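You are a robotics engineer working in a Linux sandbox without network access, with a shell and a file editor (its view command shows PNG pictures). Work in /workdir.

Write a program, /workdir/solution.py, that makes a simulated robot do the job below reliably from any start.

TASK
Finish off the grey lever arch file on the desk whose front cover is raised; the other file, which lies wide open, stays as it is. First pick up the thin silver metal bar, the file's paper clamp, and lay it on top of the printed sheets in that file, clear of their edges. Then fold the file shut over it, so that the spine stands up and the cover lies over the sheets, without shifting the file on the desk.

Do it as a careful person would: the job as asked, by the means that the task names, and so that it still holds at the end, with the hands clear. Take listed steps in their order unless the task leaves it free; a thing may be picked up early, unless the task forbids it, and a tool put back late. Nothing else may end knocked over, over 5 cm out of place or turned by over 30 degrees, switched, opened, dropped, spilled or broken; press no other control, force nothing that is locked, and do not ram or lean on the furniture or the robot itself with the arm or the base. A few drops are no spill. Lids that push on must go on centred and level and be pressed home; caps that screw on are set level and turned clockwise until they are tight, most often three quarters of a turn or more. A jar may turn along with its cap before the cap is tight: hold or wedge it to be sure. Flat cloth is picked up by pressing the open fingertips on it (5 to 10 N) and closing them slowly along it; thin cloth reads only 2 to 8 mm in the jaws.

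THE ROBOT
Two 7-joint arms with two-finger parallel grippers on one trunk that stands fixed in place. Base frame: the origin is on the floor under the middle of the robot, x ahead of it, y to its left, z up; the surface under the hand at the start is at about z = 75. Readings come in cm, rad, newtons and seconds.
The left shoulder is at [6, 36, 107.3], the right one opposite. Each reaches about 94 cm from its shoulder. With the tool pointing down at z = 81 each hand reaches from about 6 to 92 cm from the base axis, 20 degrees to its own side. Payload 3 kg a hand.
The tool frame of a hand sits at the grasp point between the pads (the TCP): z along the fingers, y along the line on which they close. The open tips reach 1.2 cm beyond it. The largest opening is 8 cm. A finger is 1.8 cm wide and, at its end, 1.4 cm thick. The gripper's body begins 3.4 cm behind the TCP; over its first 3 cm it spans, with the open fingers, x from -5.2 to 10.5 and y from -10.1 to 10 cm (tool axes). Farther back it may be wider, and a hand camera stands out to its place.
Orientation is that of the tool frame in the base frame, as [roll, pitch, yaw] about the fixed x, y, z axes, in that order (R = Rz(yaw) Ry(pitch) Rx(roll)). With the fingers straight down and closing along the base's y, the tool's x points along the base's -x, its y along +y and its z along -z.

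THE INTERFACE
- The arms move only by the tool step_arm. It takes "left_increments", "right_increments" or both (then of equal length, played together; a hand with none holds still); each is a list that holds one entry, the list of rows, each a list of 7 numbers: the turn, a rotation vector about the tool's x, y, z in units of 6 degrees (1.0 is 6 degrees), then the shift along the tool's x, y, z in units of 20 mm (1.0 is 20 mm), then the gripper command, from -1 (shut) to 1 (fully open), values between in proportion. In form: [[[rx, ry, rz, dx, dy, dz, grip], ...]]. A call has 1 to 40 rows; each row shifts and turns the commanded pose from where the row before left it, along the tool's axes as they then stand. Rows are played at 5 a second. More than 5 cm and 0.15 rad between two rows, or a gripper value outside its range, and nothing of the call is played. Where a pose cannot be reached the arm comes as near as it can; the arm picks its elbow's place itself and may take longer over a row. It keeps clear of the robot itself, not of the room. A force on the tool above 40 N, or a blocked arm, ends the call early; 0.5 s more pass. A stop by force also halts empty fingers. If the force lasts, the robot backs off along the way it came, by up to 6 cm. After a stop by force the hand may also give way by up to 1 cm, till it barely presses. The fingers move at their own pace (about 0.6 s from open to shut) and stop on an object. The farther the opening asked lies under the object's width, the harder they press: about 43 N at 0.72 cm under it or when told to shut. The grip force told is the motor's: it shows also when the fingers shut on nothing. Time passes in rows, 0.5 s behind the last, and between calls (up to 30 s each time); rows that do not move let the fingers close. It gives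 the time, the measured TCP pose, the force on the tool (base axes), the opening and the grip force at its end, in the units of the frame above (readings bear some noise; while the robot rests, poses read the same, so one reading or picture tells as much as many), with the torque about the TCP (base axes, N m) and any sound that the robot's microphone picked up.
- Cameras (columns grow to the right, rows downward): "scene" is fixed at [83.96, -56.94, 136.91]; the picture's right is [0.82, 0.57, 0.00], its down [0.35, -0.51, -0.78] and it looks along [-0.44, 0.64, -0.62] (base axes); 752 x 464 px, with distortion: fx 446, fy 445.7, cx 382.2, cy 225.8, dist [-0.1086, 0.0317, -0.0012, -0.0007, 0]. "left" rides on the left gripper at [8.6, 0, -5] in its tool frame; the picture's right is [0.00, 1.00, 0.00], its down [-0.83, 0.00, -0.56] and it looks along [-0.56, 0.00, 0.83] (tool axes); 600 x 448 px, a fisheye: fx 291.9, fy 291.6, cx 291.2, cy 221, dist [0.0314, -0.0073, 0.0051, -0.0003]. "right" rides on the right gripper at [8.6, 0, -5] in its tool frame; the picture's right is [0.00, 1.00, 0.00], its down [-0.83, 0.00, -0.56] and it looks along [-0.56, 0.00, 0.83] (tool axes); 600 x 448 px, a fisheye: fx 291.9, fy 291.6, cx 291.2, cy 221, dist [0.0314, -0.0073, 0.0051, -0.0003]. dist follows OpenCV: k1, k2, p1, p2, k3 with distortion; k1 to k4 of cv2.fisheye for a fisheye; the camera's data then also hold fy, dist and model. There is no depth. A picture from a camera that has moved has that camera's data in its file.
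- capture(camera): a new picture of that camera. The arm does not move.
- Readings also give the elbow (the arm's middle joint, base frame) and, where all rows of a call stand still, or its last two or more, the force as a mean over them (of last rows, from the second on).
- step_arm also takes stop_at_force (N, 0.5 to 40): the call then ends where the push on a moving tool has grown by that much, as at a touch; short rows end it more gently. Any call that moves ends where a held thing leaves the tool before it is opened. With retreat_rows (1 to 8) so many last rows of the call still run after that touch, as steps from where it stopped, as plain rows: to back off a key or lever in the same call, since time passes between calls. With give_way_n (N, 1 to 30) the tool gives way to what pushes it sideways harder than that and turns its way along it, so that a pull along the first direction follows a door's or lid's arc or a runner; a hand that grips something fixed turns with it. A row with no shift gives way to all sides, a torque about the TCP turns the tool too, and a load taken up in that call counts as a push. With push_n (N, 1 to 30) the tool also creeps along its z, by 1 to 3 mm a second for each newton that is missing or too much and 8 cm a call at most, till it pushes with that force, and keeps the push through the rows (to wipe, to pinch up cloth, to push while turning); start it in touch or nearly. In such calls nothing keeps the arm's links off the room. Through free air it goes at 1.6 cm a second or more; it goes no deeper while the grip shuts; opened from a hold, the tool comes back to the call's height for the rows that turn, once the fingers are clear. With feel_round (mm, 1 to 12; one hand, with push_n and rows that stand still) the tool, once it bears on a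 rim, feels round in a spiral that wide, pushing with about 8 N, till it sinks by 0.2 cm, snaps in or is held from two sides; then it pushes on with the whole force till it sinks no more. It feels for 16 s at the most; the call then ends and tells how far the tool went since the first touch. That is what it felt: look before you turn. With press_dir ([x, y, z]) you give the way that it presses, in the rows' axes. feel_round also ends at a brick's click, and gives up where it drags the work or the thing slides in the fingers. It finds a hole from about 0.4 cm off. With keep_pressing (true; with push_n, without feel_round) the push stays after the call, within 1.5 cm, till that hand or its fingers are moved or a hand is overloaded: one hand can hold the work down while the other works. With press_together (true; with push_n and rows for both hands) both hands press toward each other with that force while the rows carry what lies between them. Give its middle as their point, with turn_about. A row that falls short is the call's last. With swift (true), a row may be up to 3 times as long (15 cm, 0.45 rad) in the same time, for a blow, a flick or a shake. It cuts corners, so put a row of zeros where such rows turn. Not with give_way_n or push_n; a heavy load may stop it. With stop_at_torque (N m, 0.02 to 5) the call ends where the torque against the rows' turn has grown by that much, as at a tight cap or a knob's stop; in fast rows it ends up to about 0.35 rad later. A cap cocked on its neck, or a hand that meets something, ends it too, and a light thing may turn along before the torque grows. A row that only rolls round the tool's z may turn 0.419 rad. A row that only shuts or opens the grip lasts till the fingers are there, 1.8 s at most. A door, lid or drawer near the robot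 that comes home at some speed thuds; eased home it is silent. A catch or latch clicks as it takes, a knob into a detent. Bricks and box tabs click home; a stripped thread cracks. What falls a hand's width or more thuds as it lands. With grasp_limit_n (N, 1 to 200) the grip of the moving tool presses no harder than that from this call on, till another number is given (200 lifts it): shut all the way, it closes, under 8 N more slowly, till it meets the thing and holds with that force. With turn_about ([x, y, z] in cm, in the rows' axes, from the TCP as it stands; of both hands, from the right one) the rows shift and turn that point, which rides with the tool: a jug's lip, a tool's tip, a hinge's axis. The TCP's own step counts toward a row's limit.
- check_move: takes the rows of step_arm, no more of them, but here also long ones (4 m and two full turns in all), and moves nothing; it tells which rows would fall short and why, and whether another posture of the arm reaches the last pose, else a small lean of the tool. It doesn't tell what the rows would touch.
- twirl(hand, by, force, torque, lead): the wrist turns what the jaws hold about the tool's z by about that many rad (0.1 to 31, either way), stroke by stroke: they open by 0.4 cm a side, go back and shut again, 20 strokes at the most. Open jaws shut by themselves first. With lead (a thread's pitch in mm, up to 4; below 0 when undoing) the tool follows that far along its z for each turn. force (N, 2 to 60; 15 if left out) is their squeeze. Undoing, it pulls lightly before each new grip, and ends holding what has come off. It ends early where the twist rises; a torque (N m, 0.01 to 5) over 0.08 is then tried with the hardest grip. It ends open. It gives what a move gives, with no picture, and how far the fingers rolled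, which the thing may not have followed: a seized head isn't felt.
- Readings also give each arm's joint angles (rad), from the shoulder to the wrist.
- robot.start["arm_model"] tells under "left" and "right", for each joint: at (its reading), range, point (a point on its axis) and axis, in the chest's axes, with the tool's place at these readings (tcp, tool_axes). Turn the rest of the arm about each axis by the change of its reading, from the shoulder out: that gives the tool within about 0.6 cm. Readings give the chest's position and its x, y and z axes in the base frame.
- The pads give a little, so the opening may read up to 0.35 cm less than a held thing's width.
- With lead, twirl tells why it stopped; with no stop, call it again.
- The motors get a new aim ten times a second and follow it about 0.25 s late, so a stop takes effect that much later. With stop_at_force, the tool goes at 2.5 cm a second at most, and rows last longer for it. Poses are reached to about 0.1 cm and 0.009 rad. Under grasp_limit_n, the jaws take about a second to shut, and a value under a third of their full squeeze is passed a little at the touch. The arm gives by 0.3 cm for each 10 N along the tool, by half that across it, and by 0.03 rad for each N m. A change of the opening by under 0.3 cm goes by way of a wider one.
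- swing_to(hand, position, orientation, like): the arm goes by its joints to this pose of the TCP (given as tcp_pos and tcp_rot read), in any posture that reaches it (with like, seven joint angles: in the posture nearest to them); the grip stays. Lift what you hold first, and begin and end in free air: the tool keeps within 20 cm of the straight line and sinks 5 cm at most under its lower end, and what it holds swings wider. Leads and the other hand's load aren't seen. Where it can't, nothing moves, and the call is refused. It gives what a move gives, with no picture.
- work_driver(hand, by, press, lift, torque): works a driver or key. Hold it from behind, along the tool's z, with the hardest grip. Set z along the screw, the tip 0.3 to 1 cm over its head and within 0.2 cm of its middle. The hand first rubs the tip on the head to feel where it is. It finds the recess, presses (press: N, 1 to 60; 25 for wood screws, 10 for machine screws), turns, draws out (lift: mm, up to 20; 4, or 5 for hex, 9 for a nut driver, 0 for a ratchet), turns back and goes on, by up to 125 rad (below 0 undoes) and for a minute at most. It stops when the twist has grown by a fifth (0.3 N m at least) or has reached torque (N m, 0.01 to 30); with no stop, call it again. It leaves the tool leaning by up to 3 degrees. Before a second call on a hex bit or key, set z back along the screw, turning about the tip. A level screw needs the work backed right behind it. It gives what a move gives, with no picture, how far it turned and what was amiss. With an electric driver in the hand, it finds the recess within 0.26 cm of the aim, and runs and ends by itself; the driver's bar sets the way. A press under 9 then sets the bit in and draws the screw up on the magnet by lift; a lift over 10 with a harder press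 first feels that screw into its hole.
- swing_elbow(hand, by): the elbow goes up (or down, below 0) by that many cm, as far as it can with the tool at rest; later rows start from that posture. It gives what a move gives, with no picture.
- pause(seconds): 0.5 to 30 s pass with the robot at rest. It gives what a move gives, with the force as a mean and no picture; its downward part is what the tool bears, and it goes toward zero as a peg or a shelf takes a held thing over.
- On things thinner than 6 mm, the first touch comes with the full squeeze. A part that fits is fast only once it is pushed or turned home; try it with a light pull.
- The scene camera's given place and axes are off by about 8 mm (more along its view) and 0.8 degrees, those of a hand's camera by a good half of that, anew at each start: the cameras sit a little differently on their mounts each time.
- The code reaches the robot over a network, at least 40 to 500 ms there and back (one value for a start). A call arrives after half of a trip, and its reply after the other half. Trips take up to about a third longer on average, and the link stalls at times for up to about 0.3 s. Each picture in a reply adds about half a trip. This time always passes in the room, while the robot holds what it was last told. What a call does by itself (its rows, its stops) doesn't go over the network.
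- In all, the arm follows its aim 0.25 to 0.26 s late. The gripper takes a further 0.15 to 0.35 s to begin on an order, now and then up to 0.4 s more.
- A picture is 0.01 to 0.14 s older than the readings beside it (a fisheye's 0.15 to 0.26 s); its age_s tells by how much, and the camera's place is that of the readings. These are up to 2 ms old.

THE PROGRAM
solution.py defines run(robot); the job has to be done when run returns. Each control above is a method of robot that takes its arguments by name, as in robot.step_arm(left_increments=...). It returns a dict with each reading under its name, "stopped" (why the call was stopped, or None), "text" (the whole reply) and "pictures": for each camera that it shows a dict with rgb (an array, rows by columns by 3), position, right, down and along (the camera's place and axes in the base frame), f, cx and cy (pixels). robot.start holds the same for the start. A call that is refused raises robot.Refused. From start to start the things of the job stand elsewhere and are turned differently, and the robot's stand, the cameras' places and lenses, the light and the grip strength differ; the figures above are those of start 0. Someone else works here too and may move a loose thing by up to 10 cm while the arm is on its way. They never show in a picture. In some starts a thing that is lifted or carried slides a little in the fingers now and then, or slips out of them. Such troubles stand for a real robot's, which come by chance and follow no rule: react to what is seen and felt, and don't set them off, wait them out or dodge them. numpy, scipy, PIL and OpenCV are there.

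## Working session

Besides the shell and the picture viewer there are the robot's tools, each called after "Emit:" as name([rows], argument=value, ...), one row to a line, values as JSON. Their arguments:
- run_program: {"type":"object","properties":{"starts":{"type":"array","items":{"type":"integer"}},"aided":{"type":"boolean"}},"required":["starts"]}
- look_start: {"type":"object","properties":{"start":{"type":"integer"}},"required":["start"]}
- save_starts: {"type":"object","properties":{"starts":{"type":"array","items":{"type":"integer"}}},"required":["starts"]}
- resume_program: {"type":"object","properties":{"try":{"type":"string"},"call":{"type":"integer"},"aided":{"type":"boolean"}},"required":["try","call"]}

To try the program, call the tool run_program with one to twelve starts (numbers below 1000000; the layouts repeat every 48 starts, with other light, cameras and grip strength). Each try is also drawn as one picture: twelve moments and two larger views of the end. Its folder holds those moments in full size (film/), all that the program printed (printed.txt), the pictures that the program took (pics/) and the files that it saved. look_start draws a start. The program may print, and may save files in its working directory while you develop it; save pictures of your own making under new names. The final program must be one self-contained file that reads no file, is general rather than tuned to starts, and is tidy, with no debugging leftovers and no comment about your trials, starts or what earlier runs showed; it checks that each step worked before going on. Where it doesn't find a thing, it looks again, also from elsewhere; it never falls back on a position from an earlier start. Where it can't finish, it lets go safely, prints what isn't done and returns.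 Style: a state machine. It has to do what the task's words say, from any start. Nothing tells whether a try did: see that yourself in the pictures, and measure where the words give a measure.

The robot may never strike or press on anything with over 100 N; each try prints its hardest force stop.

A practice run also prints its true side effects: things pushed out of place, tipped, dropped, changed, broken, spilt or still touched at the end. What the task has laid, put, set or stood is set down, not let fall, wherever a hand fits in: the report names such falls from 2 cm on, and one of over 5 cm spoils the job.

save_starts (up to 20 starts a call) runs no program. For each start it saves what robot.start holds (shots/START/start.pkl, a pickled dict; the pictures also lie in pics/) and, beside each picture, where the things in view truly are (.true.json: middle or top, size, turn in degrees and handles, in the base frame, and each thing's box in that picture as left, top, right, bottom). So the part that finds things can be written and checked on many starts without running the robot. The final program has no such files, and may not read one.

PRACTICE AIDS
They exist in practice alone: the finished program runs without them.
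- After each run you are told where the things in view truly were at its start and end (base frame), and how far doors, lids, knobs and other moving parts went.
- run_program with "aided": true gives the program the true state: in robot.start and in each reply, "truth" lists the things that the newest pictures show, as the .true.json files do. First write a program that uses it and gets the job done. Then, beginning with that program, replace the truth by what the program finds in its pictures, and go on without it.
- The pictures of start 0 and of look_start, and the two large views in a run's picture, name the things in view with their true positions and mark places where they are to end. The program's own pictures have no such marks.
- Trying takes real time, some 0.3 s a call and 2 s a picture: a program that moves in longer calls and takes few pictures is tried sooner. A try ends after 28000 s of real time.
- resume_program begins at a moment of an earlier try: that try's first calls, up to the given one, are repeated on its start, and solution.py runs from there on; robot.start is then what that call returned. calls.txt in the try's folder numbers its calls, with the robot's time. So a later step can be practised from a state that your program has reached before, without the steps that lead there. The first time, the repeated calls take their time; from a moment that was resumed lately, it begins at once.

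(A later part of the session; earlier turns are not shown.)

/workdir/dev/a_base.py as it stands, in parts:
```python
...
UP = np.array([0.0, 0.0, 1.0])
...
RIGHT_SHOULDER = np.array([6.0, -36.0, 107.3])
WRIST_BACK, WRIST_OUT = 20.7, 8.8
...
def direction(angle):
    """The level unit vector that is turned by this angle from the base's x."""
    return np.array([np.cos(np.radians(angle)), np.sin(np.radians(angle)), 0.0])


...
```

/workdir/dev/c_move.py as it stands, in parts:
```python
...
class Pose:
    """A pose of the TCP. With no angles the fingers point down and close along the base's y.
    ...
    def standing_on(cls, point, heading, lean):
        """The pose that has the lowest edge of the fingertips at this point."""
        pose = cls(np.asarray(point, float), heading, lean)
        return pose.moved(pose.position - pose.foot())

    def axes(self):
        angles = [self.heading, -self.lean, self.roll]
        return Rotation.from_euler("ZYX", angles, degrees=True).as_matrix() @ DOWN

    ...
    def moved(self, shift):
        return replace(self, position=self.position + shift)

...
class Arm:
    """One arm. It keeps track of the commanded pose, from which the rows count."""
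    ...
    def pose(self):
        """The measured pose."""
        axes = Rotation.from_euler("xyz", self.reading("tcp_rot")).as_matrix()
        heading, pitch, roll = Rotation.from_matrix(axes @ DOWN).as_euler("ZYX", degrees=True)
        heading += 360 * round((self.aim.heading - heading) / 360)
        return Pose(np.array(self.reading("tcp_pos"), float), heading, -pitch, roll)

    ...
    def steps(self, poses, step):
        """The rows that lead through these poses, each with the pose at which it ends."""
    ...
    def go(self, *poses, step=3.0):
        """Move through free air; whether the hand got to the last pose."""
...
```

Emit:
run_program(starts=[0,34,32])

```text
start 0: the program ran to its end; ended at 165 s after 78 calls; force stops 0; side effects: none; picture: runs/009_start0/film.png
truly, at the start (base frame, cm): paper compressor bar middle [61.9, -21.9, 75.2], turned 15.0 degrees; voucher file posts top [62.0, 1.2, 75.3], turned -90.0 degrees; voucher file spine middle [62.4, 19.6, 75.1], turned to 0.0 degrees (shut 90.0, open 0.0); voucher file cover middle [62.0, 18.7, 88.7], turned to 108.0 degrees (shut 101.0, open 0.0); compressor bar far jaw middle [61.6, -20.9, 75.6], slid to 0.06 (shut 0.0, open -0.2); compressor bar near jaw middle [62.2, -22.9, 75.6], slid to 0.06 (shut 0.0, open -0.2); cash voucher middle [62.5, 2.0, 75.4], its own corners [[47.9, 11.7, 75.3], [47.6, -9.3, 75.3], [77.3, -9.7, 75.3], [77.6, 11.3, 75.3]], 100% lying open; cash voucher middle [61.9, 2.2, 75.3], its own corners [[47.0, 11.7, 75.3], [47.1, -9.3, 75.3], [76.8, -9.2, 75.3], [76.7, 11.8, 75.3]], 100% lying open; cash voucher middle [62.2, 2.3, 75.3], its own corners [[47.5, 12.0, 75.3], [47.2, -9.0, 75.3], [76.9, -9.4, 75.3], [77.2, 11.6,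 75.3]], 100% lying open; voucher file middle [62.0, 1.9, 77.6], turned -90.0 degrees; voucher file arches middle [62.0, 13.6, 78.7], turned to -0.0 degrees (shut 0.0, open 25.0); voucher file lever middle [58.9, 12.1, 76.8], turned to -0.0 degrees (shut 0.0, open 68.0)
truly, at the end (base frame, cm): voucher file posts top [62.1, 1.2, 75.3], turned -91.0 degrees; voucher file spine middle [62.6, 16.0, 78.7], turned to 92.0 degrees (shut 90.0, open 0.0); voucher file cover middle [62.1, 2.0, 78.8], turned to 101.5 degrees (shut 101.0, open 0.0); voucher file arches middle [62.2, 13.6, 78.7], turned to -0.0 degrees (shut 0.0, open 25.0); voucher file middle [62.1, 2.0, 77.6], turned -91.0 degrees
truly, parts that move: voucher file spine turns from 90 (shut) to 0 (open) degrees: 0 at the start, 0 to 92 on the way, 92 at the end; voucher file cover turns from 101 (shut) to 0 (open) degrees: 108 at the start, 101.5 to 108 on the way, 101.5 at the end; compressor bar far jaw slides from 0 (shut) to -2 (open) mm: 0.6 at the start, 0.6 to 0.6 on the way, 0.6 at the end; compressor bar near jaw slides from 0 (shut) to -2 (open) mm: 0.6 at the start, 0.6 to 0.6 on the way, 0.6 at the end; voucher file arches turns from 0 (shut) to 25 (open) degrees: -0 at the start, -0 to -0 on the way, -0 at the end; voucher file lever turns from 0 (shut) to 68 (open) degrees: -0 at the start, -0 to -0 on the way, -0 at the end; top desk pedestal drawer slides from 0 (shut) to 455 (open) mm: 0 at the start, 0 to 0 on the way, 0 at the end
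-0.2]  
       l [61.35, 18.54, 81.55, 89.47, -30.31, -0.09] err [0.13, 0.24, 0.16, -0.03, -0.31, -0.09] w 7.98 f [0.1, -0.5, 0.2]  
       l [61.36, 18.43, 81.55, 89.93, -30.19, -0.09] err [0.14, 0.33, 0.16, 0.43, -0.19, -0.09] w 7.98 f [0.1, 3.3, -0.6]  
       l [61.4, 18.29, 81.56, 89.82, -30.14, -0.09] err [0.18, 0.39, 0.17, 0.32, -0.14, -0.09] w 7.98 f [0.0, 4.8, -0.3]  
       l [61.47, 18.17, 81.46, 89.82, -30.14, -0.09] err [0.25, 0.47, 0.07, 0.32, -0.14, -0.09] w 7.98 f [0.1, 5.6, -0.4]  
       l [61.39, 17.76, 81.51, 89.7, -30.19, -0.09] err [0.17, 0.26, 0.12, 0.2, -0.19, -0.09] w 7.98 f [0.0, 2.2, -0.6]  
       l [61.49, 17.76, 81.47, 89.7, -30.14, -0.09] err [0.28, 0.46, 0.08, 0.2, -0.14, -0.09] w 7.98 f [0.1, 6.5, -0.3]  
       l [61.55, 17.7, 81.5, 89.59, -30.02, -0.21] err [0.34, 0.6, 0.11, 0.09, -0.02, -0.21] w 7.98 f [-0.3, 9.3, -0.0]  
       l [61.45, 17.62, 81.56, 89.59, -30.02, -0.21] err [0.24, 0.72, 0.17, 0.09, -0.02, -0.21] w 7.98 f [0.1, 11.3, 0.0]  
       l [61.48, 17.46, 81.6, 89.53, -30.02, -0.21] err [0.27, 0.76, 0.21, 0.03, -0.02, -0.21] w 7.98 f [0.4, 12.5, -0.0]  
       l [61.41, 18.12, 81.51, 89.47, -30.31, -0.09] err [0.19, 0.22, 0.12, -0.03, -0.31, -0.09] w 7.98 f [-0.0, 0.4, 0.0]  
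       l [61.55, 24.65, 91.53, 89.47, -30.31, -0.09] err [0.27, 0.15, 0.04, -0.03, -0.31, -0.09] w 7.98 f [-0.4, -0.2, 0.2]  
       r [61.05, -12.56, 76.79, -90.39, -39.99, -0.09] err [0.09, -0.2, -0.06, 0.11, 0.01, -0.09] w 8.04 f [-0.0, -1.0, -1.2]  
       r [61.04, -17.53, 76.64, -90.33, -39.99, 0.03] err [0.13, -0.17, -0.21, 0.17, 0.01, 0.03] w 8.04 f [0.0, 0.3, -0.3]  
== check_shut t 148.2
       r [61.14, -4.8, 85.84, -90.33, -39.99, 0.03] err [0.12, 0.16, -0.16, 0.17, 0.01, 0.03] w 8.04 f [0.0, 0.5, 0.0]  
       r [61.2, -5.09, 78.74, -90.33, -39.99, 0.09] err [0.18, -0.13, 1.24, 0.17, 0.01, 0.09] w 8.04 f [-0.2, -0.8, 0.3] stopped in row 27 (right hand): the force on the tool changed by as much as was asked; the commanded pose now  
       r [61.12, -5.2, 85.99, -90.33, -39.99, 0.03] err [0.1, -0.24, -0.01, 0.17, 0.01, 0.03] w 8.04 f [0.0, -0.1, 0.1]  
       r [61.16, -4.91, 100.05, -90.33, -39.99, 0.03] err [0.14, 0.05, 0.05, 0.17, 0.01, 0.03] w 8.04 f [-0.2, -0.2, 0.2]  
       l [61.67, 24.72, 100.07, 89.47, -30.31, -0.09] err [0.39, 0.22, 0.07, -0.03, -0.31, -0.09] w 7.98 f [0.2, -0.0, 0.3]  
       l [61.2, 24.53, 100.0, 89.47, -30.31, -0.09] err [-0.08, 0.03, 0.0, -0.03, -0.31, -0.09] w 7.98 f [-0.7, 0.5, 0.2]  
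Done.

start 34: the program ran to its end; ended at 153 s after 69 calls; force stops 0; side effects: none; picture: runs/009_start34/film.png
truly, at the start (base frame, cm): paper compressor bar middle [72.8, -28.4, 75.2], turned 3.0 degrees; voucher file posts top [62.0, 1.2, 75.3], turned -90.0 degrees; voucher file spine middle [62.4, 19.6, 75.1], turned to 0.0 degrees (shut 90.0, open 0.0); voucher file cover middle [62.0, 18.7, 88.7], turned to 108.0 degrees (shut 101.0, open 0.0); cash voucher middle [61.9, 2.2, 75.3], its own corners [[47.0, 11.7, 75.3], [47.1, -9.3, 75.3], [76.8, -9.2, 75.3], [76.7, 11.8, 75.3]], 100% lying open; cash voucher middle [62.2, 2.3, 75.3], its own corners [[47.5, 12.0, 75.3], [47.2, -9.0, 75.3], [76.9, -9.4, 75.3], [77.2, 11.6, 75.3]], 100% lying open; cash voucher middle [62.5, 2.0, 75.4], its own corners [[47.9, 11.7, 75.3], [47.6, -9.3, 75.3], [77.3, -9.7, 75.3], [77.6, 11.3, 75.3]], 100% lying open; voucher file middle [62.0, 1.9, 77.6], turned -90.0 degrees; voucher file arches middle [62.0, 13.6, 78.7], turned to -0.0 degrees (shut 0.0, open 25.0); voucher file lever middle [58.9, 12.1, 76.8], turned to -0.0 degrees (shut 0.0, open 68.0); compressor bar far jaw middle [72.7, -27.4, 75.6], slid to 0.06 (shut 0.0, open -0.2); compressor bar near jaw middle [72.8, -29.5, 75.6], slid to 0.06 (shut 0.0, open -0.2)
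truly, at the end (base frame, cm): paper compressor bar middle [61.3, -1.4, 75.6], turned -90.0 degrees; voucher file posts top [62.0, 1.4, 75.3], turned -90.0 degrees; voucher file spine middle [62.5, 16.2, 78.7], turned to 91.0 degrees (shut 90.0, open 0.0); voucher file cover middle [62.0, 2.3, 78.8], turned to 102.5 degrees (shut 101.0, open 0.0); voucher file arches middle [62.1, 13.8, 78.7], turned to -0.0 degrees (shut 0.0, open 25.0); compressor bar far jaw middle [62.4, -1.4, 75.9], slid to 0.06 (shut 0.0, open -0.2); compressor bar near jaw middle [60.2, -1.4, 75.9], slid to 0.06 (shut 0.0, open -0.2); cash voucher middle [62.5, 2.1, 75.4], its own corners [[48.0, 11.9, 75.3], [47.5, -9.1, 75.3], [77.2, -9.7, 75.3], [77.6, 11.3, 75.3]], 100% lying open; cash voucher middle [62.2, 2.4, 75.3], its own corners [[47.6, 12.2, 75.3], [47.1, -8.8, 75.3], [76.8, -9.4, 75.3], [77.3, 11.5, 75.3]], 100% lying open; cash voucher middle [61.9, 2.3, 75.3], its own corners [[47.1, 11.9, 75.3], [47.0, -9.1, 75.3], [76.7, -9.2, 75.3], [76.8, 11.8, 75.3]], 100% lying open; voucher file middle [62.0, 2.1, 77.6], turned -90.0 degrees
truly, parts that move: voucher file spine turns from 90 (shut) to 0 (open) degrees: 0 at the start, 0 to 91 on the way, 91 at the end; voucher file cover turns from 101 (shut) to 0 (open) degrees: 108 at the start, 101.7 to 108 on the way, 102.5 at the end; voucher file arches turns from 0 (shut) to 25 (open) degrees: -0 at the start, -0 to -0 on the way, -0 at the end; voucher file lever turns from 0 (shut) to 68 (open) degrees: -0 at the start, -0 to -0 on the way, -0 at the end; compressor bar far jaw slides from 0 (shut) to -2 (open) mm: 0.6 at the start, 0.6 to 0.6 on the way, 0.6 at the end; compressor bar near jaw slides from 0 (shut) to -2 (open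) mm: 0.6 at the start, 0.6 to 0.6 on the way, 0.6 at the end; top desk pedestal drawer slides from 0 (shut) to 455 (open) mm: 0 at the start, 0 to 0 on the way, 0 at the end; middle desk pedestal drawer slides from 0 (shut) to 455 (open) mm: 0 at the start, 0 to 0 on the way, 0 at the end
  l [61.81, 21.14, 81.49, 89.87, -30.14, 0.09] err [-0.12, -0.13, 0.1, 0.12, -0.14, 0.09] w 8.01 f [0.3, -0.2, -0.4]  
       l [61.81, 18.62, 81.46, 89.87, -30.14, 0.09] err [-0.1, -0.05, 0.07, 0.12, -0.14, 0.09] w 8.01 f [0.0, 0.0, -0.0]  
       l [61.79, 18.41, 81.46, 89.99, -30.14, 0.09] err [-0.12, -0.06, 0.07, 0.24, -0.14, 0.09] w 8.01 f [-0.0, 0.6, -0.1]  
       l [61.82, 18.36, 81.48, 89.99, -30.02, 0.09] err [-0.09, 0.09, 0.09, 0.24, -0.02, 0.09] w 8.01 f [0.0, 3.7, -0.5]  
       l [61.86, 18.23, 81.51, 89.99, -30.02, 0.09] err [-0.05, 0.16, 0.12, 0.24, -0.02, 0.09] w 8.01 f [-0.0, 4.8, -0.5]  
       l [61.9, 18.06, 81.52, 89.99, -30.02, 0.09] err [-0.01, 0.19, 0.13, 0.24, -0.02, 0.09] w 8.01 f [0.2, 4.8, -0.4]  
       l [61.87, 17.72, 81.51, 89.93, -30.08, 0.09] err [-0.04, 0.05, 0.12, 0.18, -0.08, 0.09] w 8.01 f [0.3, 3.9, 0.1]  
       l [61.93, 17.68, 81.51, 89.87, -29.91, -0.02] err [0.02, 0.21, 0.12, 0.12, 0.09, -0.02] w 8.01 f [0.0, 7.6, -0.0]  
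       l [61.9, 17.68, 81.45, 89.87, -29.91, -0.02] err [-0.01, 0.41, 0.06, 0.12, 0.09, -0.02] w 8.01 f [-0.0, 10.3, -0.1]  
       l [61.9, 17.54, 81.46, 89.82, -29.56, -0.09] err [-0.01, 0.47, 0.07, 0.07, 0.44, -0.09] w 8.01 f [0.4, 12.4, -0.4]  
       l [61.86, 18.15, 81.47, 89.82, -29.91, -0.03] err [-0.05, -0.12, 0.08, 0.07, 0.09, -0.03] w 8.01 f [-0.1, -0.4, 0.0]  
       l [61.84, 24.29, 91.63, 89.82, -29.91, -0.03] err [-0.1, -0.18, 0.14, 0.07, 0.09, -0.03] w 8.01 f [0.3, -0.1, -0.0]  
       r [61.74, -12.33, 76.79, -90.27, -40.22, 0.02] err [-0.04, 0.06, -0.06, -0.02, -0.22, 0.02] w 7.98 f [-0.3, -1.0, -1.1]  
       r [61.82, -17.38, 76.76, -90.16, -40.28, 0.09] err [0.06, 0.01, -0.09, 0.09, -0.28, 0.09] w 7.98 f [0.1, -0.0, -0.1]  
== check_shut t 137.9
       r [61.84, -5.03, 85.92, -90.33, -40.11, 0.02] err [0.03, -0.04, -0.08, -0.08, -0.11, 0.02] w 7.98 f [0.3, 0.1, -0.1]  
       r [61.91, -5.13, 78.68, -90.33, -40.11, 0.09] err [0.1, -0.14, 1.18, -0.08, -0.11, 0.09] w 7.98 f [0.2, -0.1, 0.8] stopped in row 27 (right hand): the force on the tool changed by as much as was asked; the commanded pose now  
       r [61.94, -5.0, 86.02, -90.33, -40.11, 0.02] err [0.13, -0.01, 0.02, -0.08, -0.11, 0.02] w 7.98 f [0.0, -0.0, 0.3]  
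       r [61.8, -5.17, 100.09, -90.33, -40.11, 0.02] err [-0.01, -0.18, 0.09, -0.08, -0.11, 0.02] w 7.98 f [-0.2, 0.1, 0.3]  
       l [61.93, 24.35, 100.22, 89.82, -29.91, -0.03] err [-0.01, -0.12, 0.22, 0.07, 0.09, -0.03] w 8.01 f [-0.2, 0.2, 0.9]  
Done.

start 32: the program ran to its end; ended at 39 s after 27 calls; force stops 0; side effects: none; picture: runs/009_start32/film.png
truly, at the start (base frame, cm): paper compressor bar middle [87.2, -8.0, 75.2], turned -6.0 degrees; voucher file posts top [62.0, -3.8, 75.3], turned -90.0 degrees; voucher file spine middle [62.4, 14.6, 75.1], turned to 0.0 degrees (shut 90.0, open 0.0); voucher file cover middle [62.0, 13.7, 88.7], turned to 108.0 degrees (shut 101.0, open 0.0); voucher file arches middle [62.0, 8.6, 78.7], turned to -0.0 degrees (shut 0.0, open 25.0); voucher file lever middle [58.9, 7.1, 76.8], turned to -0.0 degrees (shut 0.0, open 68.0); cash voucher middle [62.5, -3.0, 75.4], its own corners [[47.9, 6.7, 75.3], [47.6, -14.3, 75.3], [77.3, -14.7, 75.3], [77.6, 6.3, 75.3]], 100% lying open; cash voucher middle [61.9, -2.8, 75.3], its own corners [[47.0, 6.7, 75.3], [47.1, -14.3, 75.3], [76.8, -14.2, 75.3], [76.7, 6.8, 75.3]], 100% lying open; cash voucher middle [62.2, -2.7, 75.3], its own corners [[47.5, 7.0, 75.3], [47.2, -14.0, 75.3], [76.9, -14.4, 75.3], [77.2, 6.6, 75.3]], 100% lying open; voucher file middle [62.0, -3.1, 77.6], turned -90.0 degrees; compressor bar near jaw middle [87.1, -9.1, 75.6], slid to 0.06 (shut 0.0, open -0.2)
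truly, at the end (base frame, cm): paper compressor bar middle [87.2, -8.0, 75.2], turned -6.0 degrees; voucher file posts top [62.0, -3.8, 75.3], turned -90.0 degrees; voucher file spine middle [62.4, 14.6, 75.1], turned to 0.0 degrees (shut 90.0, open 0.0); cash voucher middle [62.5, -3.0, 75.4], its own corners [[47.9, 6.7, 75.3], [47.6, -14.3, 75.3], [77.3, -14.7, 75.3], [77.6, 6.3, 75.3]], 100% lying open; cash voucher middle [62.2, -2.7, 75.3], its own corners [[47.5, 7.0, 75.3], [47.2, -14.0, 75.3], [76.9, -14.4, 75.3], [77.2, 6.6, 75.3]], 100% lying open; cash voucher middle [61.9, -2.8, 75.3], its own corners [[47.0, 6.7, 75.3], [47.1, -14.3, 75.3], [76.8, -14.2, 75.3], [76.7, 6.8, 75.3]], 100% lying open; voucher file cover middle [62.0, 13.7, 88.7], turned to 108.0 degrees (shut 101.0, open 0.0); voucher file middle [62.0, -3.1, 77.6], turned -90.0 degrees; voucher file arches middle [62.0, 8.6, 78.7], turned to -0.0 degrees (shut 0.0, open 25.0); compressor bar near jaw middle [87.1, -9.1, 75.6], slid to 0.06 (shut 0.0, open -0.2); compressor bar far jaw middle [87.3, -7.0, 75.6], slid to 0.06 (shut 0.0, open -0.2); voucher file lever middle [58.9, 7.1, 76.8], turned to -0.0 degrees (shut 0.0, open 68.0)
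truly, parts that move: voucher file spine turns from 90 (shut) to 0 (open) degrees: 0 at the start, 0 to 0 on the way, 0 at the end; voucher file cover turns from 101 (shut) to 0 (open) degrees: 108 at the start, 108 to 108 on the way, 108 at the end; voucher file arches turns from 0 (shut) to 25 (open) degrees: -0 at the start, -0 to -0 on the way, -0 at the end; voucher file lever turns from 0 (shut) to 68 (open) degrees: -0 at the start, -0 to -0 on the way, -0 at the end; compressor bar near jaw slides from 0 (shut) to -2 (open) mm: 0.6 at the start, 0.6 to 0.6 on the way, 0.6 at the end; compressor bar far jaw slides from 0 (shut) to -2 (open) mm: 0.6 at the start, 0.6 to 0.6 on the way, 0.6 at the end; voucher file upper eyelet spring slides from 0 (shut) to 2 (open) mm: -0 at the start, -0 to -0 on the way, -0 at the end; voucher file lower eyelet spring slides from 0 (shut) to 2 (open) mm: 0 at the start, 0 to 0 on the way, 0 at the end
 0.54
== find_bar t 9.0
       r [54.02, -10.66, 98.96, 0.03, -0.0, 0.03] err [0.01, -0.03, -0.04, 0.03, -0.0, 0.03] w 7.99 f [-0.0, 0.2, 0.1]  
       r [49.99, -24.03, 106.05, 0.03, -0.0, 0.03] err [-0.01, -0.03, 0.05, 0.03, -0.0, 0.03] w 7.99 f [-0.3, -0.2, 0.3]  
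   fit_bar [ 74.85 -17.1 ] 10.0 score 0.18
       r [69.95, -27.14, 99.95, 0.03, -0.0, 0.03] err [-0.05, -0.14, -0.05, 0.03, -0.0, 0.03] w 7.99 f [0.4, 0.0, 0.1]  
   fit_bar [87.5 -7.8] 83.0 score 0.75
== pick_bar t 17.2
   plan_grasp None
== find_bar t 17.2
       r [69.95, -27.13, 99.96, 0.03, -0.0, 0.03] err [-0.05, -0.13, -0.04, 0.03, -0.0, 0.03] w 7.99 f [-0.1, -0.0, 0.1]  
       r [70.07, -9.02, 95.05, 0.03, -0.0, 0.03] err [0.07, -0.05, 0.05, 0.03, -0.0, 0.03] w 7.99 f [0.4, 0.1, 0.1]  
   fit_bar [87.35 -7.8 ] 83.0 score 0.74
== pick_bar t 21.9
   plan_grasp None
== find_bar t 21.9
       r [70.07, -9.02, 95.06, 0.03, -0.0, 0.03] err [0.07, -0.05, 0.06, 0.03, -0.0, 0.03] w 7.99 f [0.0, -0.3, 0.0]  
       r [70.07, -9.02, 95.06, 0.03, -0.0, 0.03] err [0.07, -0.05, 0.06, 0.03, -0.0, 0.03] w 7.99 f [0.0, 0.1, 0.0]  
   fit_bar [87.35 -7.8 ] 83.0 score 0.75
== pick_bar t 25.6
   plan_grasp None
== find_bar t 25.6
       r [70.07, -9.02, 95.06, 0.03, -0.0, 0.03] err [0.07, -0.05, 0.06, 0.03, -0.0, 0.03] w 7.99 f [0.1, 0.0, 0.0]  
       r [70.07, -9.02, 95.06, 0.03, -0.0, 0.03] err [0.07, -0.05, 0.06, 0.03, -0.0, 0.03] w 7.99 f [0.1, -0.2, -0.2]  
   fit_bar [87.35 -7.8 ] 83.0 score 0.74
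== pick_bar t 29.2
   plan_grasp None
== find_bar t 29.2
       r [70.07, -9.02, 95.06, 0.03, -0.0, 0.03] err [0.07, -0.05, 0.06, 0.03, -0.0, 0.03] w 7.99 f [0.3, 0.2, 0.3]  
       r [70.07, -9.02, 95.06, 0.03, -0.0, 0.03] err [0.07, -0.05, 0.06, 0.03, -0.0, 0.03] w 7.99 f [-0.2, -0.2, -0.1]  
   fit_bar [87.35 -7.8 ] 83.0 score 0.75
== pick_bar t 32.7
   plan_grasp None
== find_bar t 32.7
       r [70.07, -9.02, 95.06, 0.03, -0.0, 0.03] err [0.07, -0.05, 0.06, 0.03, -0.0, 0.03] w 7.99 f [0.2, 0.1, 0.2]  
       r [70.07, -9.02, 95.06, 0.03, -0.0, 0.03] err [0.07, -0.05, 0.06, 0.03, -0.0, 0.03] w 7.99 f [-0.1, 0.2, 0.1]  
   fit_bar [87.35 -7.8 ] 83.0 score 0.74
== pick_bar t 36.3
   plan_grasp None
       r [70.01, -9.05, 100.02, 0.03, -0.0, 0.03] err [0.01, -0.08, 0.02, 0.03, -0.0, 0.03] w 7.99 f [-0.2, -0.4, 0.6]  
       l [43.95, 48.02, 110.96, -0.02, -0.0, 0.03] err [-0.05, 0.02, -0.04, -0.02, -0.0, 0.03] w 8.0 f [-0.0, 0.1, 0.1]  
Not done: the bar is not laid on the sheets; the file is not shut
```

View /workdir/runs/009_start0/film.png

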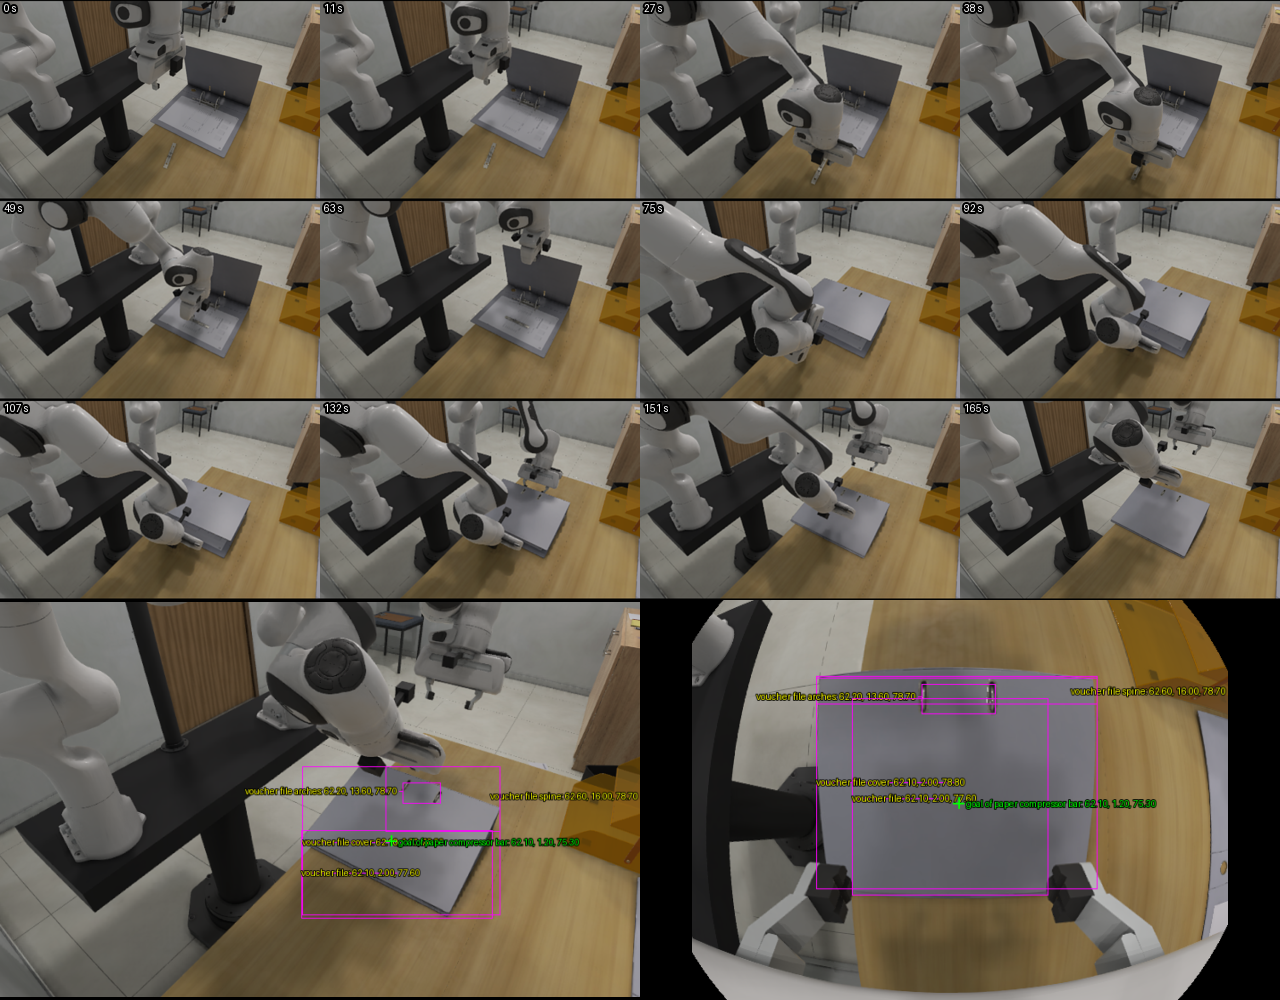

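```bash
cd /workdir && cut -c1-190 runs/009_start0/printed.txt | head -95; ls runs/009_start0
```

```text
== find_file t 0.0
       l [43.84, 47.94, 111.07, 0.03, -0.0, 0.03] err [-0.16, -0.06, 0.07, 0.03, -0.0, 0.03] w 7.98 f [-0.3, 0.3, -0.2]  
       r [49.94, -24.1, 105.76, -0.02, -0.0, 0.03] err [-0.06, -0.1, -0.24, -0.02, -0.0, 0.03] w 8.02 f [-0.2, -0.2, 0.1]  
   fit_file [61.3 15.6] -0.75 score 0.66
       r [52.89, -6.16, 98.95, -0.02, -0.0, 0.03] err [-0.12, 0.13, -0.05, -0.02, -0.0, 0.03] w 8.02 f [0.3, 0.5, -0.1]  
   fit_file [61.2 15.7] -0.5 score 0.60
== find_bar t 8.5
       r [52.88, -6.16, 98.94, -0.02, -0.0, 0.03] err [-0.13, 0.13, -0.06, -0.02, -0.0, 0.03] w 8.02 f [-0.0, 0.0, 0.1]  
       r [50.32, -23.81, 105.86, -0.02, -0.0, 0.03] err [0.32, 0.19, -0.14, -0.02, -0.0, 0.03] w 8.02 f [-0.1, -0.4, -0.0]  
       r [49.93, -24.08, 106.07, -0.02, -0.0, 0.03] err [-0.07, -0.08, 0.07, -0.02, -0.0, 0.03] w 8.02 f [-0.3, 0.3, 0.1]  
   fit_bar [ 60.9  -22.35] 105.0 score 0.76
== pick_bar t 14.8
   plan_grasp Grasp(pose=Pose(position=array([ 60.9 , -22.35,  76.2 ]), heading=np.float64(-75.0), lean=0, roll=0.0), offset=0.0, opening=4.4)
       r [60.54, -22.6, 80.17, -74.8, -0.11, 0.09] err [-0.36, -0.25, -0.03, 0.2, -0.11, 0.09] w 4.42 f [0.1, 0.1, -0.4]  
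       r [61.02, -22.25, 80.19, -75.32, -0.11, 0.02] err [0.12, 0.1, -0.01, -0.32, -0.11, 0.02] w 4.42 f [-0.1, 0.2, 0.0]  
   fit_bar [ 66.7 -17.3] 98.0 score 0.31
   plan_grasp Grasp(pose=Pose(position=array([ 66.7, -17.3,  76.2]), heading=np.float64(-82.0), lean=0, roll=0.0), offset=0.0, opening=4.4)
       r [66.83, -17.29, 80.33, -81.91, 0.11, -0.09] err [0.13, 0.01, 0.13, 0.09, 0.11, -0.09] w 4.42 f [0.5, -0.1, -0.4]  
   fit_bar [ 67.7  -23.95] 98.0 score 0.74
   plan_grasp Grasp(pose=Pose(position=array([ 67.7 , -23.95,  76.2 ]), heading=np.float64(-82.0), lean=0, roll=0.0), offset=0.0, opening=4.4)
       r [67.84, -23.98, 80.24, -82.02, 0.11, -0.09] err [0.14, -0.03, 0.04, -0.02, 0.11, -0.09] w 4.42 f [0.7, 0.3, -0.5]  
   fit_bar [ 67.8  -24.15] 97.0 score 0.77
       r [67.86, -24.17, 80.29, -82.02, 0.11, -0.09] err [0.06, -0.02, 0.09, -0.02, 0.11, -0.09] w 4.42 f [-0.1, -0.1, 0.2]  
       r [67.77, -24.09, 76.24, -82.02, -0.0, -0.09] err [-0.03, 0.06, 0.84, -0.02, -0.0, -0.09] w 4.42 f [0.1, -0.1, 0.0] stopped in row 16 (right hand): the force on the tool changed by as
       r [67.72, -24.01, 76.33, -81.91, 0.11, -0.09] err [-0.08, 0.14, 0.01, 0.09, 0.11, -0.09] w 4.42 f [0.2, 0.3, -0.3]  
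       r [67.72, -24.01, 76.33, -81.91, 0.11, -0.09] err [-0.08, 0.14, 0.01, 0.09, 0.11, -0.09] w 1.39 f [-0.1, 0.0, 0.1]  
       r [67.84, -24.04, 79.29, -81.91, 0.11, -0.09] err [0.04, 0.11, -0.03, 0.09, 0.11, -0.09] w 1.39 f [0.0, 0.2, -0.1]  
== lay_bar t 37.5
   fit_file [62.8 17.4] 0.0 score 0.31
   plan_laying Pose(position=array([61.0516489 , -1.29935269, 76.2       ]), heading=np.float64(-0.5), lean=0, roll=0.0)
       r [61.08, -1.24, 79.37, -0.49, -0.11, -0.32] err [0.03, 0.06, -0.1, 0.01, -0.11, -0.32] w 1.39 f [-0.1, 0.3, -0.0]  
       r [61.04, -1.32, 76.67, -0.49, -0.11, -0.32] err [-0.01, -0.02, 0.97, 0.01, -0.11, -0.32] w 1.39 f [-1.6, 0.0, 0.8] stopped in row 12 (right hand): the force on the tool changed by as
       r [61.04, -1.32, 76.67, -0.49, -0.11, -0.32] err [-0.01, -0.02, 0.0, 0.01, -0.11, -0.32] w 3.99 f [-0.1, -0.1, 0.4]  
       r [60.99, -1.33, 80.67, -0.49, -0.11, -0.32] err [-0.06, -0.03, 0.0, 0.01, -0.11, -0.32] w 3.99 f [-0.5, 0.0, 0.3]  
== check_bar t 49.4
       r [52.95, -6.23, 99.06, -0.03, 0.11, -0.21] err [-0.06, -0.0, 0.06, -0.03, 0.11, -0.21] w 3.99 f [-0.4, -0.2, 0.2]  
   fit_file [61.2 15.7] -0.5 score 0.52
   fit_bar [61.46 -1.53] -1.0 score 0.49
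== lower_cover t 52.5
       r [61.48, 12.3, 106.77, -0.49, -0.11, 19.0] err [0.31, 0.09, -0.23, 0.01, -0.11, -0.5] w 7.95 f [0.2, 0.3, 0.2]  
       r [61.19, 12.27, 106.98, -0.49, -0.0, 19.69] err [0.02, 0.06, -0.02, 0.01, -0.0, 0.19] w 7.95 f [-0.3, -0.1, 0.0]  
       r [61.02, 14.33, 101.34, -0.49, -0.0, 19.69] err [-0.17, 0.12, -0.0, 0.01, -0.0, 0.19] w 7.95 f [-0.2, 0.1, -0.1]  
       r [61.02, 14.33, 101.35, -0.49, -0.0, 19.69] err [-0.17, 0.12, 0.01, 0.01, -0.0, 0.19] w 3.01 f [0.0, 0.0, -0.0]  
       r [60.8, -8.39, 83.32, -0.38, 0.11, 53.09] err [-0.19, -0.03, -0.2, 0.12, 0.11, 0.34] w 3.02 f [0.2, 0.2, -1.0]  
       r [60.8, -8.38, 83.34, -0.38, 0.11, 53.09] err [-0.19, -0.02, -0.18, 0.12, 0.11, 0.34] w 7.99 f [0.2, -0.0, -0.0]  
       r [60.64, -17.39, 83.26, -0.38, 0.11, 53.09] err [-0.27, -0.03, -0.26, 0.12, 0.11, 0.34] w 7.99 f [-0.1, -0.1, 0.1]  
       r [60.96, -17.27, 83.52, -0.89, -0.29, 52.8] err [0.05, 0.09, 0.0, -0.39, -0.29, 0.05] w 7.99 f [0.0, -0.2, -0.0]  
== check_cover t 75.4
       r [53.02, -5.89, 99.17, -0.38, -0.17, -0.09] err [0.01, 0.34, 0.17, -0.38, -0.17, -0.09] w 7.99 f [-0.2, 0.3, -0.1]  
       r [53.09, -6.27, 98.91, 0.09, 0.17, 0.21] err [0.08, -0.04, -0.09, 0.09, 0.17, 0.21] w 7.99 f [-0.2, -0.3, -0.2]  
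   fit_file [61.  14.3] -0.75 score 0.18
== push_spine t 80.0
       r [61.06, -19.59, 78.27, -90.5, -39.99, -0.21] err [0.17, -0.06, -0.23, -0.0, 0.01, -0.21] w 7.99 f [0.1, 0.2, -0.5]  
       r [61.12, -14.2, 77.81, -90.5, -39.99, -0.21] err [0.18, -0.07, -0.19, -0.0, 0.01, -0.21] w 7.99 f [0.1, 0.3, -0.1]  
       r [61.18, -14.24, 76.52, -90.5, -39.99, -0.09] err [0.24, -0.11, 0.82, -0.0, 0.01, -0.09] w 7.99 f [0.2, -0.5, -0.3] stopped in row 7 (right hand): the force on the tool changed by as
       r [61.15, -14.2, 76.51, -90.33, -40.11, -0.03] err [0.21, -0.07, 0.19, 0.17, -0.11, -0.03] w 7.99 f [-1.2, -0.1, 5.6]  
       r [61.04, -13.93, 76.52, -90.27, -39.99, -0.02] err [0.1, -0.1, 0.2, 0.23, 0.01, -0.02] w 7.99 f [-0.9, 0.1, 3.0]  
       r [61.08, -13.63, 76.5, -90.27, -39.99, -0.02] err [0.14, -0.1, 0.18, 0.23, 0.01, -0.02] w 7.98 f [-0.4, -0.8, 3.9]  
       r [61.22, -13.3, 76.5, -90.27, -39.99, -0.02] err [0.27, -0.07, 0.18, 0.23, 0.01, -0.02] w 7.99 f [-0.7, -0.8, 2.9]  
       r [61.18, -13.06, 76.5, -90.27, -39.99, -0.02] err [0.23, -0.13, 0.18, 0.23, 0.01, -0.02] w 7.98 f [-0.0, -1.1, 4.8]  
       r [61.15, -12.73, 76.5, -90.27, -39.99, -0.02] err [0.2, -0.1, 0.18, 0.23, 0.01, -0.02] w 7.99 f [-0.8, -0.3, 4.6]  
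       r [61.11, -12.39, 76.58, -90.39, -39.99, -0.21] err [0.15, -0.06, 0.26, 0.11, 0.01, -0.21] w 7.99 f [-0.7, -1.5, 6.9]  
       r [61.11, -12.11, 76.78, -90.27, -40.11, 0.02] err [0.15, -0.08, 0.46, 0.23, -0.11, 0.02] w 7.99 f [-3.1, -1.1, 10.3]  
   feel_board_edge (np.float64(-27.725022009642554), np.float64(0.022237819539341785))
       r [61.19, -12.48, 76.51, -90.27, -40.11, -0.09] err [0.23, -0.12, 0.39, 0.23, -0.11, -0.09] w 7.98 f [0.0, -1.2, 10.2]  
       l [61.01, 24.47, 85.62, 89.7, -29.91, 0.21] err [-0.27, -0.03, 0.13, 0.2, 0.09, 0.21] w 7.98 f [-0.0, 0.0, -0.4]  
       l [60.92, 21.15, 81.33, 89.7, -29.79, 0.32] err [-0.33, -0.15, -0.06, 0.2, 0.21, 0.32] w 7.98 f [0.1, -0.1, -0.2]  
       l [61.29, 21.34, 81.42, 89.47, -30.31, -0.09] err [0.04, 0.04, 0.03, -0.03, -0.31, -0.09] w 7.98 f [-0.1, -0.1, 0.0]  
       l [61.36, 18.75, 81.51, 89.47, -30.31, -0.09] err [0.13, 0.05, 0.12, -0.03, -0.31, -0.09] w 7.98 f [0.1, -0.1, 0.0]  
       l [61.29, 18.65, 81.41, 89.47, -30.31, -0.09] err [0.07, 0.15, 0.02, -0.03, -0.31, -0.09] w 7.98 f [0.1, 0.1, -0.2]  
       l [61.35, 18.54, 81.55, 89.47, -30.31, -0.09] err [0.13, 0.24, 0.16, -0.03, -0.31, -0.09] w 7.98 f [0.1, -0.5, 0.2]  
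       l [61.36, 18.43, 81.55, 89.93, -30.19, -0.09] err [0.14, 0.33, 0.16, 0.43, -0.19, -0.09] w 7.98 f [0.1, 3.3, -0.6]  
       l [61.4, 18.29, 81.56, 89.82, -30.14, -0.09] err [0.18, 0.39, 0.17, 0.32, -0.14, -0.09] w 7.98 f [0.0, 4.8, -0.3]  
       l [61.47, 18.17, 81.46, 89.82, -30.14, -0.09] err [0.25, 0.47, 0.07, 0.32, -0.14, -0.09] w 7.98 f [0.1, 5.6, -0.4]  
       l [61.39, 17.76, 81.51, 89.7, -30.19, -0.09] err [0.17, 0.26, 0.12, 0.2, -0.19, -0.09] w 7.98 f [0.0, 2.2, -0.6]  
       l [61.49, 17.76, 81.47, 89.7, -30.14, -0.09] err [0.28, 0.46, 0.08, 0.2, -0.14, -0.09] w 7.98 f [0.1, 6.5, -0.3]  
       l [61.55, 17.7, 81.5, 89.59, -30.02, -0.21] err [0.34, 0.6, 0.11, 0.09, -0.02, -0.21] w 7.98 f [-0.3, 9.3, -0.0]  
       l [61.45, 17.62, 81.56, 89.59, -30.02, -0.21] err [0.24, 0.72, 0.17, 0.09, -0.02, -0.21] w 7.98 f [0.1, 11.3, 0.0]  
       l [61.48, 17.46, 81.6, 89.53, -30.02, -0.21] err [0.27, 0.76, 0.21, 0.03, -0.02, -0.21] w 7.98 f [0.4, 12.5, -0.0]  
       l [61.41, 18.12, 81.51, 89.47, -30.31, -0.09] err [0.19, 0.22, 0.12, -0.03, -0.31, -0.09] w 7.98 f [-0.0, 0.4, 0.0]  
       l [61.55, 24.65, 91.53, 89.47, -30.31, -0.09] err [0.27, 0.15, 0.04, -0.03, -0.31, -0.09] w 7.98 f [-0.4, -0.2, 0.2]  
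       r [61.05, -12.56, 76.79, -90.39, -39.99, -0.09] err [0.09, -0.2, -0.06, 0.11, 0.01, -0.09] w 8.04 f [-0.0, -1.0, -1.2]  
       r [61.04, -17.53, 76.64, -90.33, -39.99, 0.03] err [0.13, -0.17, -0.21, 0.17, 0.01, 0.03] w 8.04 f [0.0, 0.3, -0.3]  
== check_shut t 148.2
       r [61.14, -4.8, 85.84, -90.33, -39.99, 0.03] err [0.12, 0.16, -0.16, 0.17, 0.01, 0.03] w 8.04 f [0.0, 0.5, 0.0]  
       r [61.2, -5.09, 78.74, -90.33, -39.99, 0.09] err [0.18, -0.13, 1.24, 0.17, 0.01, 0.09] w 8.04 f [-0.2, -0.8, 0.3] stopped in row 27 (right hand): the force on the tool changed by as m
       r [61.12, -5.2, 85.99, -90.33, -39.99, 0.03] err [0.1, -0.24, -0.01, 0.17, 0.01, 0.03] w 8.04 f [0.0, -0.1, 0.1]  
       r [61.16, -4.91, 100.05, -90.33, -39.99, 0.03] err [0.14, 0.05, 0.05, 0.17, 0.01, 0.03] w 8.04 f [-0.2, -0.2, 0.2]  
       l [61.67, 24.72, 100.07, 89.47, -30.31, -0.09] err [0.39, 0.22, 0.07, -0.03, -0.31, -0.09] w 7.98 f [0.2, -0.0, 0.3]  
       l [61.2, 24.53, 100.0, 89.47, -30.31, -0.09] err [-0.08, 0.03, 0.0, -0.03, -0.31, -0.09] w 7.98 f [-0.7, 0.5, 0.2]  
Done.
calls.txt
film
film.png
pics
printed.txt
solution.py
views.pkl
```

```bash
cd /workdir && cat dev/a_base.py dev/b_see.py dev/c_move.py > solution.py && cat >> solution.py <<'EOF'
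def metrics(pose):
    along = pose.axes()[:, 2]
    to_wrist = pose.position - WRIST_BACK * along - RIGHT_SHOULDER
    depth = to_wrist @ along
    length = np.hypot(depth, np.linalg.norm(to_wrist - depth * along) - WRIST_OUT)
    return length, pose.heading - np.degrees(np.arctan2(to_wrist[1], to_wrist[0]))
def run(robot):
    arm=Arm(robot,'right'); arm.go(Pose(np.array([70.,-27,95]),100))
    c=np.array([87.2,-8,75])
    def chk(tag,pose):
        rows=[r for r,_ in arm.steps([pose.moved(4*UP),pose],10)]
        r=robot.check_move(right_increments=[rows[:40]])
        print(tag,len(rows),np.round(metrics(pose),1),r.get('right hand would fall short','ok')[:200] if isinstance(r.get('right hand would fall short','ok'),str) else r['text'][:200])
    for line,skew,lean,t in [(264,-45,-35,0),(264,-45,-35,2),(264,-45,-40,2),(264,-45,-40,3),(264,-45,-45,2),(264,-35,-45,3),(264,-30,-45,4),(264,-55,-40,0),(264,-55,-40,2),(84,-45,20,-2),(84,-45,22,-3),(84,-45,25,-3),(84,-55,22,-3),(84,-45,20,-4)]:
        chk((line,skew,lean,t),Pose.standing_on(c+t*direction(line),line+skew,lean))
    for h in (205,215,225,230,235,240,250):
        chk(('twist',h),Pose.standing_on(np.array([80,-10,75.]),h,-35))
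    for x in (83,84,84.5,85,85.5,86,86.5):
        chk(('len',x),Pose.standing_on(np.array([x,-36,75.]),0,0))
    for x in (88,89,90,91,92,93,94,95):
        chk(('len-40',x),Pose.standing_on(np.array([x,-36,75.]),180,-40))
    for x in (88,89,90,91,92):
        chk(('len20',x),Pose.standing_on(np.array([x,-36,75.]),0,20))
EOF
```

```text
(no output)
```

Emit:
run_program(starts=[32], aided=true)

```text
start 32: the program ran to its end; ended at 12 s after 42 calls; force stops 0; side effects: none; picture: runs/010_start32/film.png
truly, at the start (base frame, cm): paper compressor bar middle [87.2, -8.0, 75.2], turned -6.0 degrees; voucher file posts top [62.0, -3.8, 75.3], turned -90.0 degrees; voucher file spine middle [62.4, 14.6, 75.1], turned to 0.0 degrees (shut 90.0, open 0.0); voucher file cover middle [62.0, 13.7, 88.7], turned to 108.0 degrees (shut 101.0, open 0.0); voucher file arches middle [62.0, 8.6, 78.7], turned to -0.0 degrees (shut 0.0, open 25.0); voucher file lever middle [58.9, 7.1, 76.8], turned to -0.0 degrees (shut 0.0, open 68.0); cash voucher middle [62.5, -3.0, 75.4], its own corners [[47.9, 6.7, 75.3], [47.6, -14.3, 75.3], [77.3, -14.7, 75.3], [77.6, 6.3, 75.3]], 100% lying open; cash voucher middle [61.9, -2.8, 75.3], its own corners [[47.0, 6.7, 75.3], [47.1, -14.3, 75.3], [76.8, -14.2, 75.3], [76.7, 6.8, 75.3]], 100% lying open; cash voucher middle [62.2, -2.7, 75.3], its own corners [[47.5, 7.0, 75.3], [47.2, -14.0, 75.3], [76.9, -14.4, 75.3], [77.2, 6.6, 75.3]], 100% lying open; voucher file middle [62.0, -3.1, 77.6], turned -90.0 degrees; compressor bar near jaw middle [87.1, -9.1, 75.6], slid to 0.06 (shut 0.0, open -0.2)
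truly, at the end (base frame, cm): paper compressor bar middle [87.2, -8.0, 75.2], turned -6.0 degrees; voucher file posts top [62.0, -3.8, 75.3], turned -90.0 degrees; voucher file spine middle [62.4, 14.6, 75.1], turned to 0.0 degrees (shut 90.0, open 0.0); voucher file cover middle [62.0, 13.7, 88.7], turned to 108.0 degrees (shut 101.0, open 0.0); voucher file arches middle [62.0, 8.6, 78.7], turned to -0.0 degrees (shut 0.0, open 25.0); cash voucher middle [62.5, -3.0, 75.4], its own corners [[47.9, 6.7, 75.3], [47.6, -14.3, 75.3], [77.3, -14.7, 75.3], [77.6, 6.3, 75.3]], 100% lying open; compressor bar near jaw middle [87.1, -9.1, 75.6], slid to 0.06 (shut 0.0, open -0.2); cash voucher middle [62.2, -2.7, 75.3], its own corners [[47.5, 7.0, 75.3], [47.2, -14.0, 75.3], [76.9, -14.4, 75.3], [77.2, 6.6, 75.3]], 100% lying open; cash voucher middle [61.9, -2.8, 75.3], its own corners [[47.0, 6.7, 75.3], [47.1, -14.3, 75.3], [76.8, -14.2, 75.3], [76.7, 6.8, 75.3]], 100% lying open; voucher file lever middle [58.9, 7.1, 76.8], turned to -0.0 degrees (shut 0.0, open 68.0); voucher file middle [62.0, -3.1, 77.6], turned -90.0 degrees; compressor bar far jaw middle [87.3, -7.0, 75.6], slid to 0.06 (shut 0.0, open -0.2)
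truly, parts that move: voucher file spine turns from 90 (shut) to 0 (open) degrees: 0 at the start, 0 to 0 on the way, 0 at the end; voucher file cover turns from 101 (shut) to 0 (open) degrees: 108 at the start, 108 to 108 on the way, 108 at the end; voucher file arches turns from 0 (shut) to 25 (open) degrees: -0 at the start, -0 to -0 on the way, -0 at the end; voucher file lever turns from 0 (shut) to 68 (open) degrees: -0 at the start, -0 to -0 on the way, -0 at the end; compressor bar near jaw slides from 0 (shut) to -2 (open) mm: 0.6 at the start, 0.6 to 0.6 on the way, 0.6 at the end; compressor bar far jaw slides from 0 (shut) to -2 (open) mm: 0.6 at the start, 0.6 to 0.6 on the way, 0.6 at the end
(264, -45, -35, 0) 22 [ 69.9 203.1] ok
(264, -45, -35, 2) 22 [ 69.1 204.5] ok
(264, -45, -40, 2) 23 [ 68.5 205. ] ok
(264, -45, -40, 3) 23 [ 68.1 205.8] ok
(264, -45, -45, 2) 23 [ 68.1 205.5] ok
(264, -35, -45, 3) 25 [ 68.2 218. ] ok
(264, -30, -45, 4) 25 [ 68.3 224.5] row 25 (row 25: joint 2, 7 at its end (1 is at the shoulder); short by 3.0 cm and 0.017 rad; another posture of the arm reaches the last pose)
(264, -55, -40, 0) 21 [ 69.  191.8] ok
(264, -55, -40, 2) 21 [ 68.2 193.3] ok
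(84, -45, 20, -2) 12 [72.  22.9] ok
(84, -45, 22, -3) 13 [71.1 23.8] ok
(84, -45, 25, -3) 13 [70.5 24.2] ok
(84, -55, 22, -3) 14 [70.9 12.9] ok
(84, -45, 20, -4) 12 [71.2 24.3] ok
('twist', 205) 20 [ 62.4 186.6] ok
('twist', 215) 21 [ 62.5 198.4] ok
('twist', 225) 23 [ 62.9 210. ] ok
('twist', 230) 23 [ 63.2 215.7] ok
('twist', 235) 24 [ 63.6 221.4] ok
('twist', 240) 25 [ 64. 227.] ok
('twist', 250) 26 [ 65.1 238. ] row 25, 26 (row 25: joint 2, 7 at its end (1 is at the shoulder); short by 0.5 cm and 0.052 rad; another posture of the arm reaches the last pose)
('len', 83) 15 [69.  0.] ok
('len', 84) 15 [70.  0.] ok
('len', 84.5) 15 [70.5  0. ] ok
('len', 85) 15 [71.  0.] ok
('len', 85.5) 15 [71.5  0. ] ok
('len', 86) 15 [72.  0.] ok
('len', 86.5) 15 [72.5  0. ] row 15 (row 15: the arm is stretched; short by 2.0 cm and 0.0 rad; no clear posture reaches the last pose from here; it does with the tool turned by [0.0, -0.524, 0.0] rad about the base axes)
('len-40', 88) 17 [ 65.2 180. ] ok
('len-40', 89) 17 [ 66.2 180. ] ok
('len-40', 90) 17 [ 67.1 180. ] ok
('len-40', 91) 17 [ 68.1 180. ] ok
('len-40', 92) 17 [ 69. 180.] ok
('len-40', 93) 17 [ 70. 180.] ok
('len-40', 94) 17 [ 70.9 180. ] ok
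('len-40', 95) 17 [ 71.9 180. ] ok
('len20', 88) 17 [68.6  0. ] ok
('len20', 89) 17 [69.6  0. ] ok
('len20', 90) 17 [70.6  0. ] ok
('len20', 91) 17 [71.6  0. ] ok
('len20', 92) 17 [72.5  0. ] row 17 (row 17: the arm is stretched; short by 2.1 cm and 0.0 rad; no clear posture reaches the last pose from here)
```

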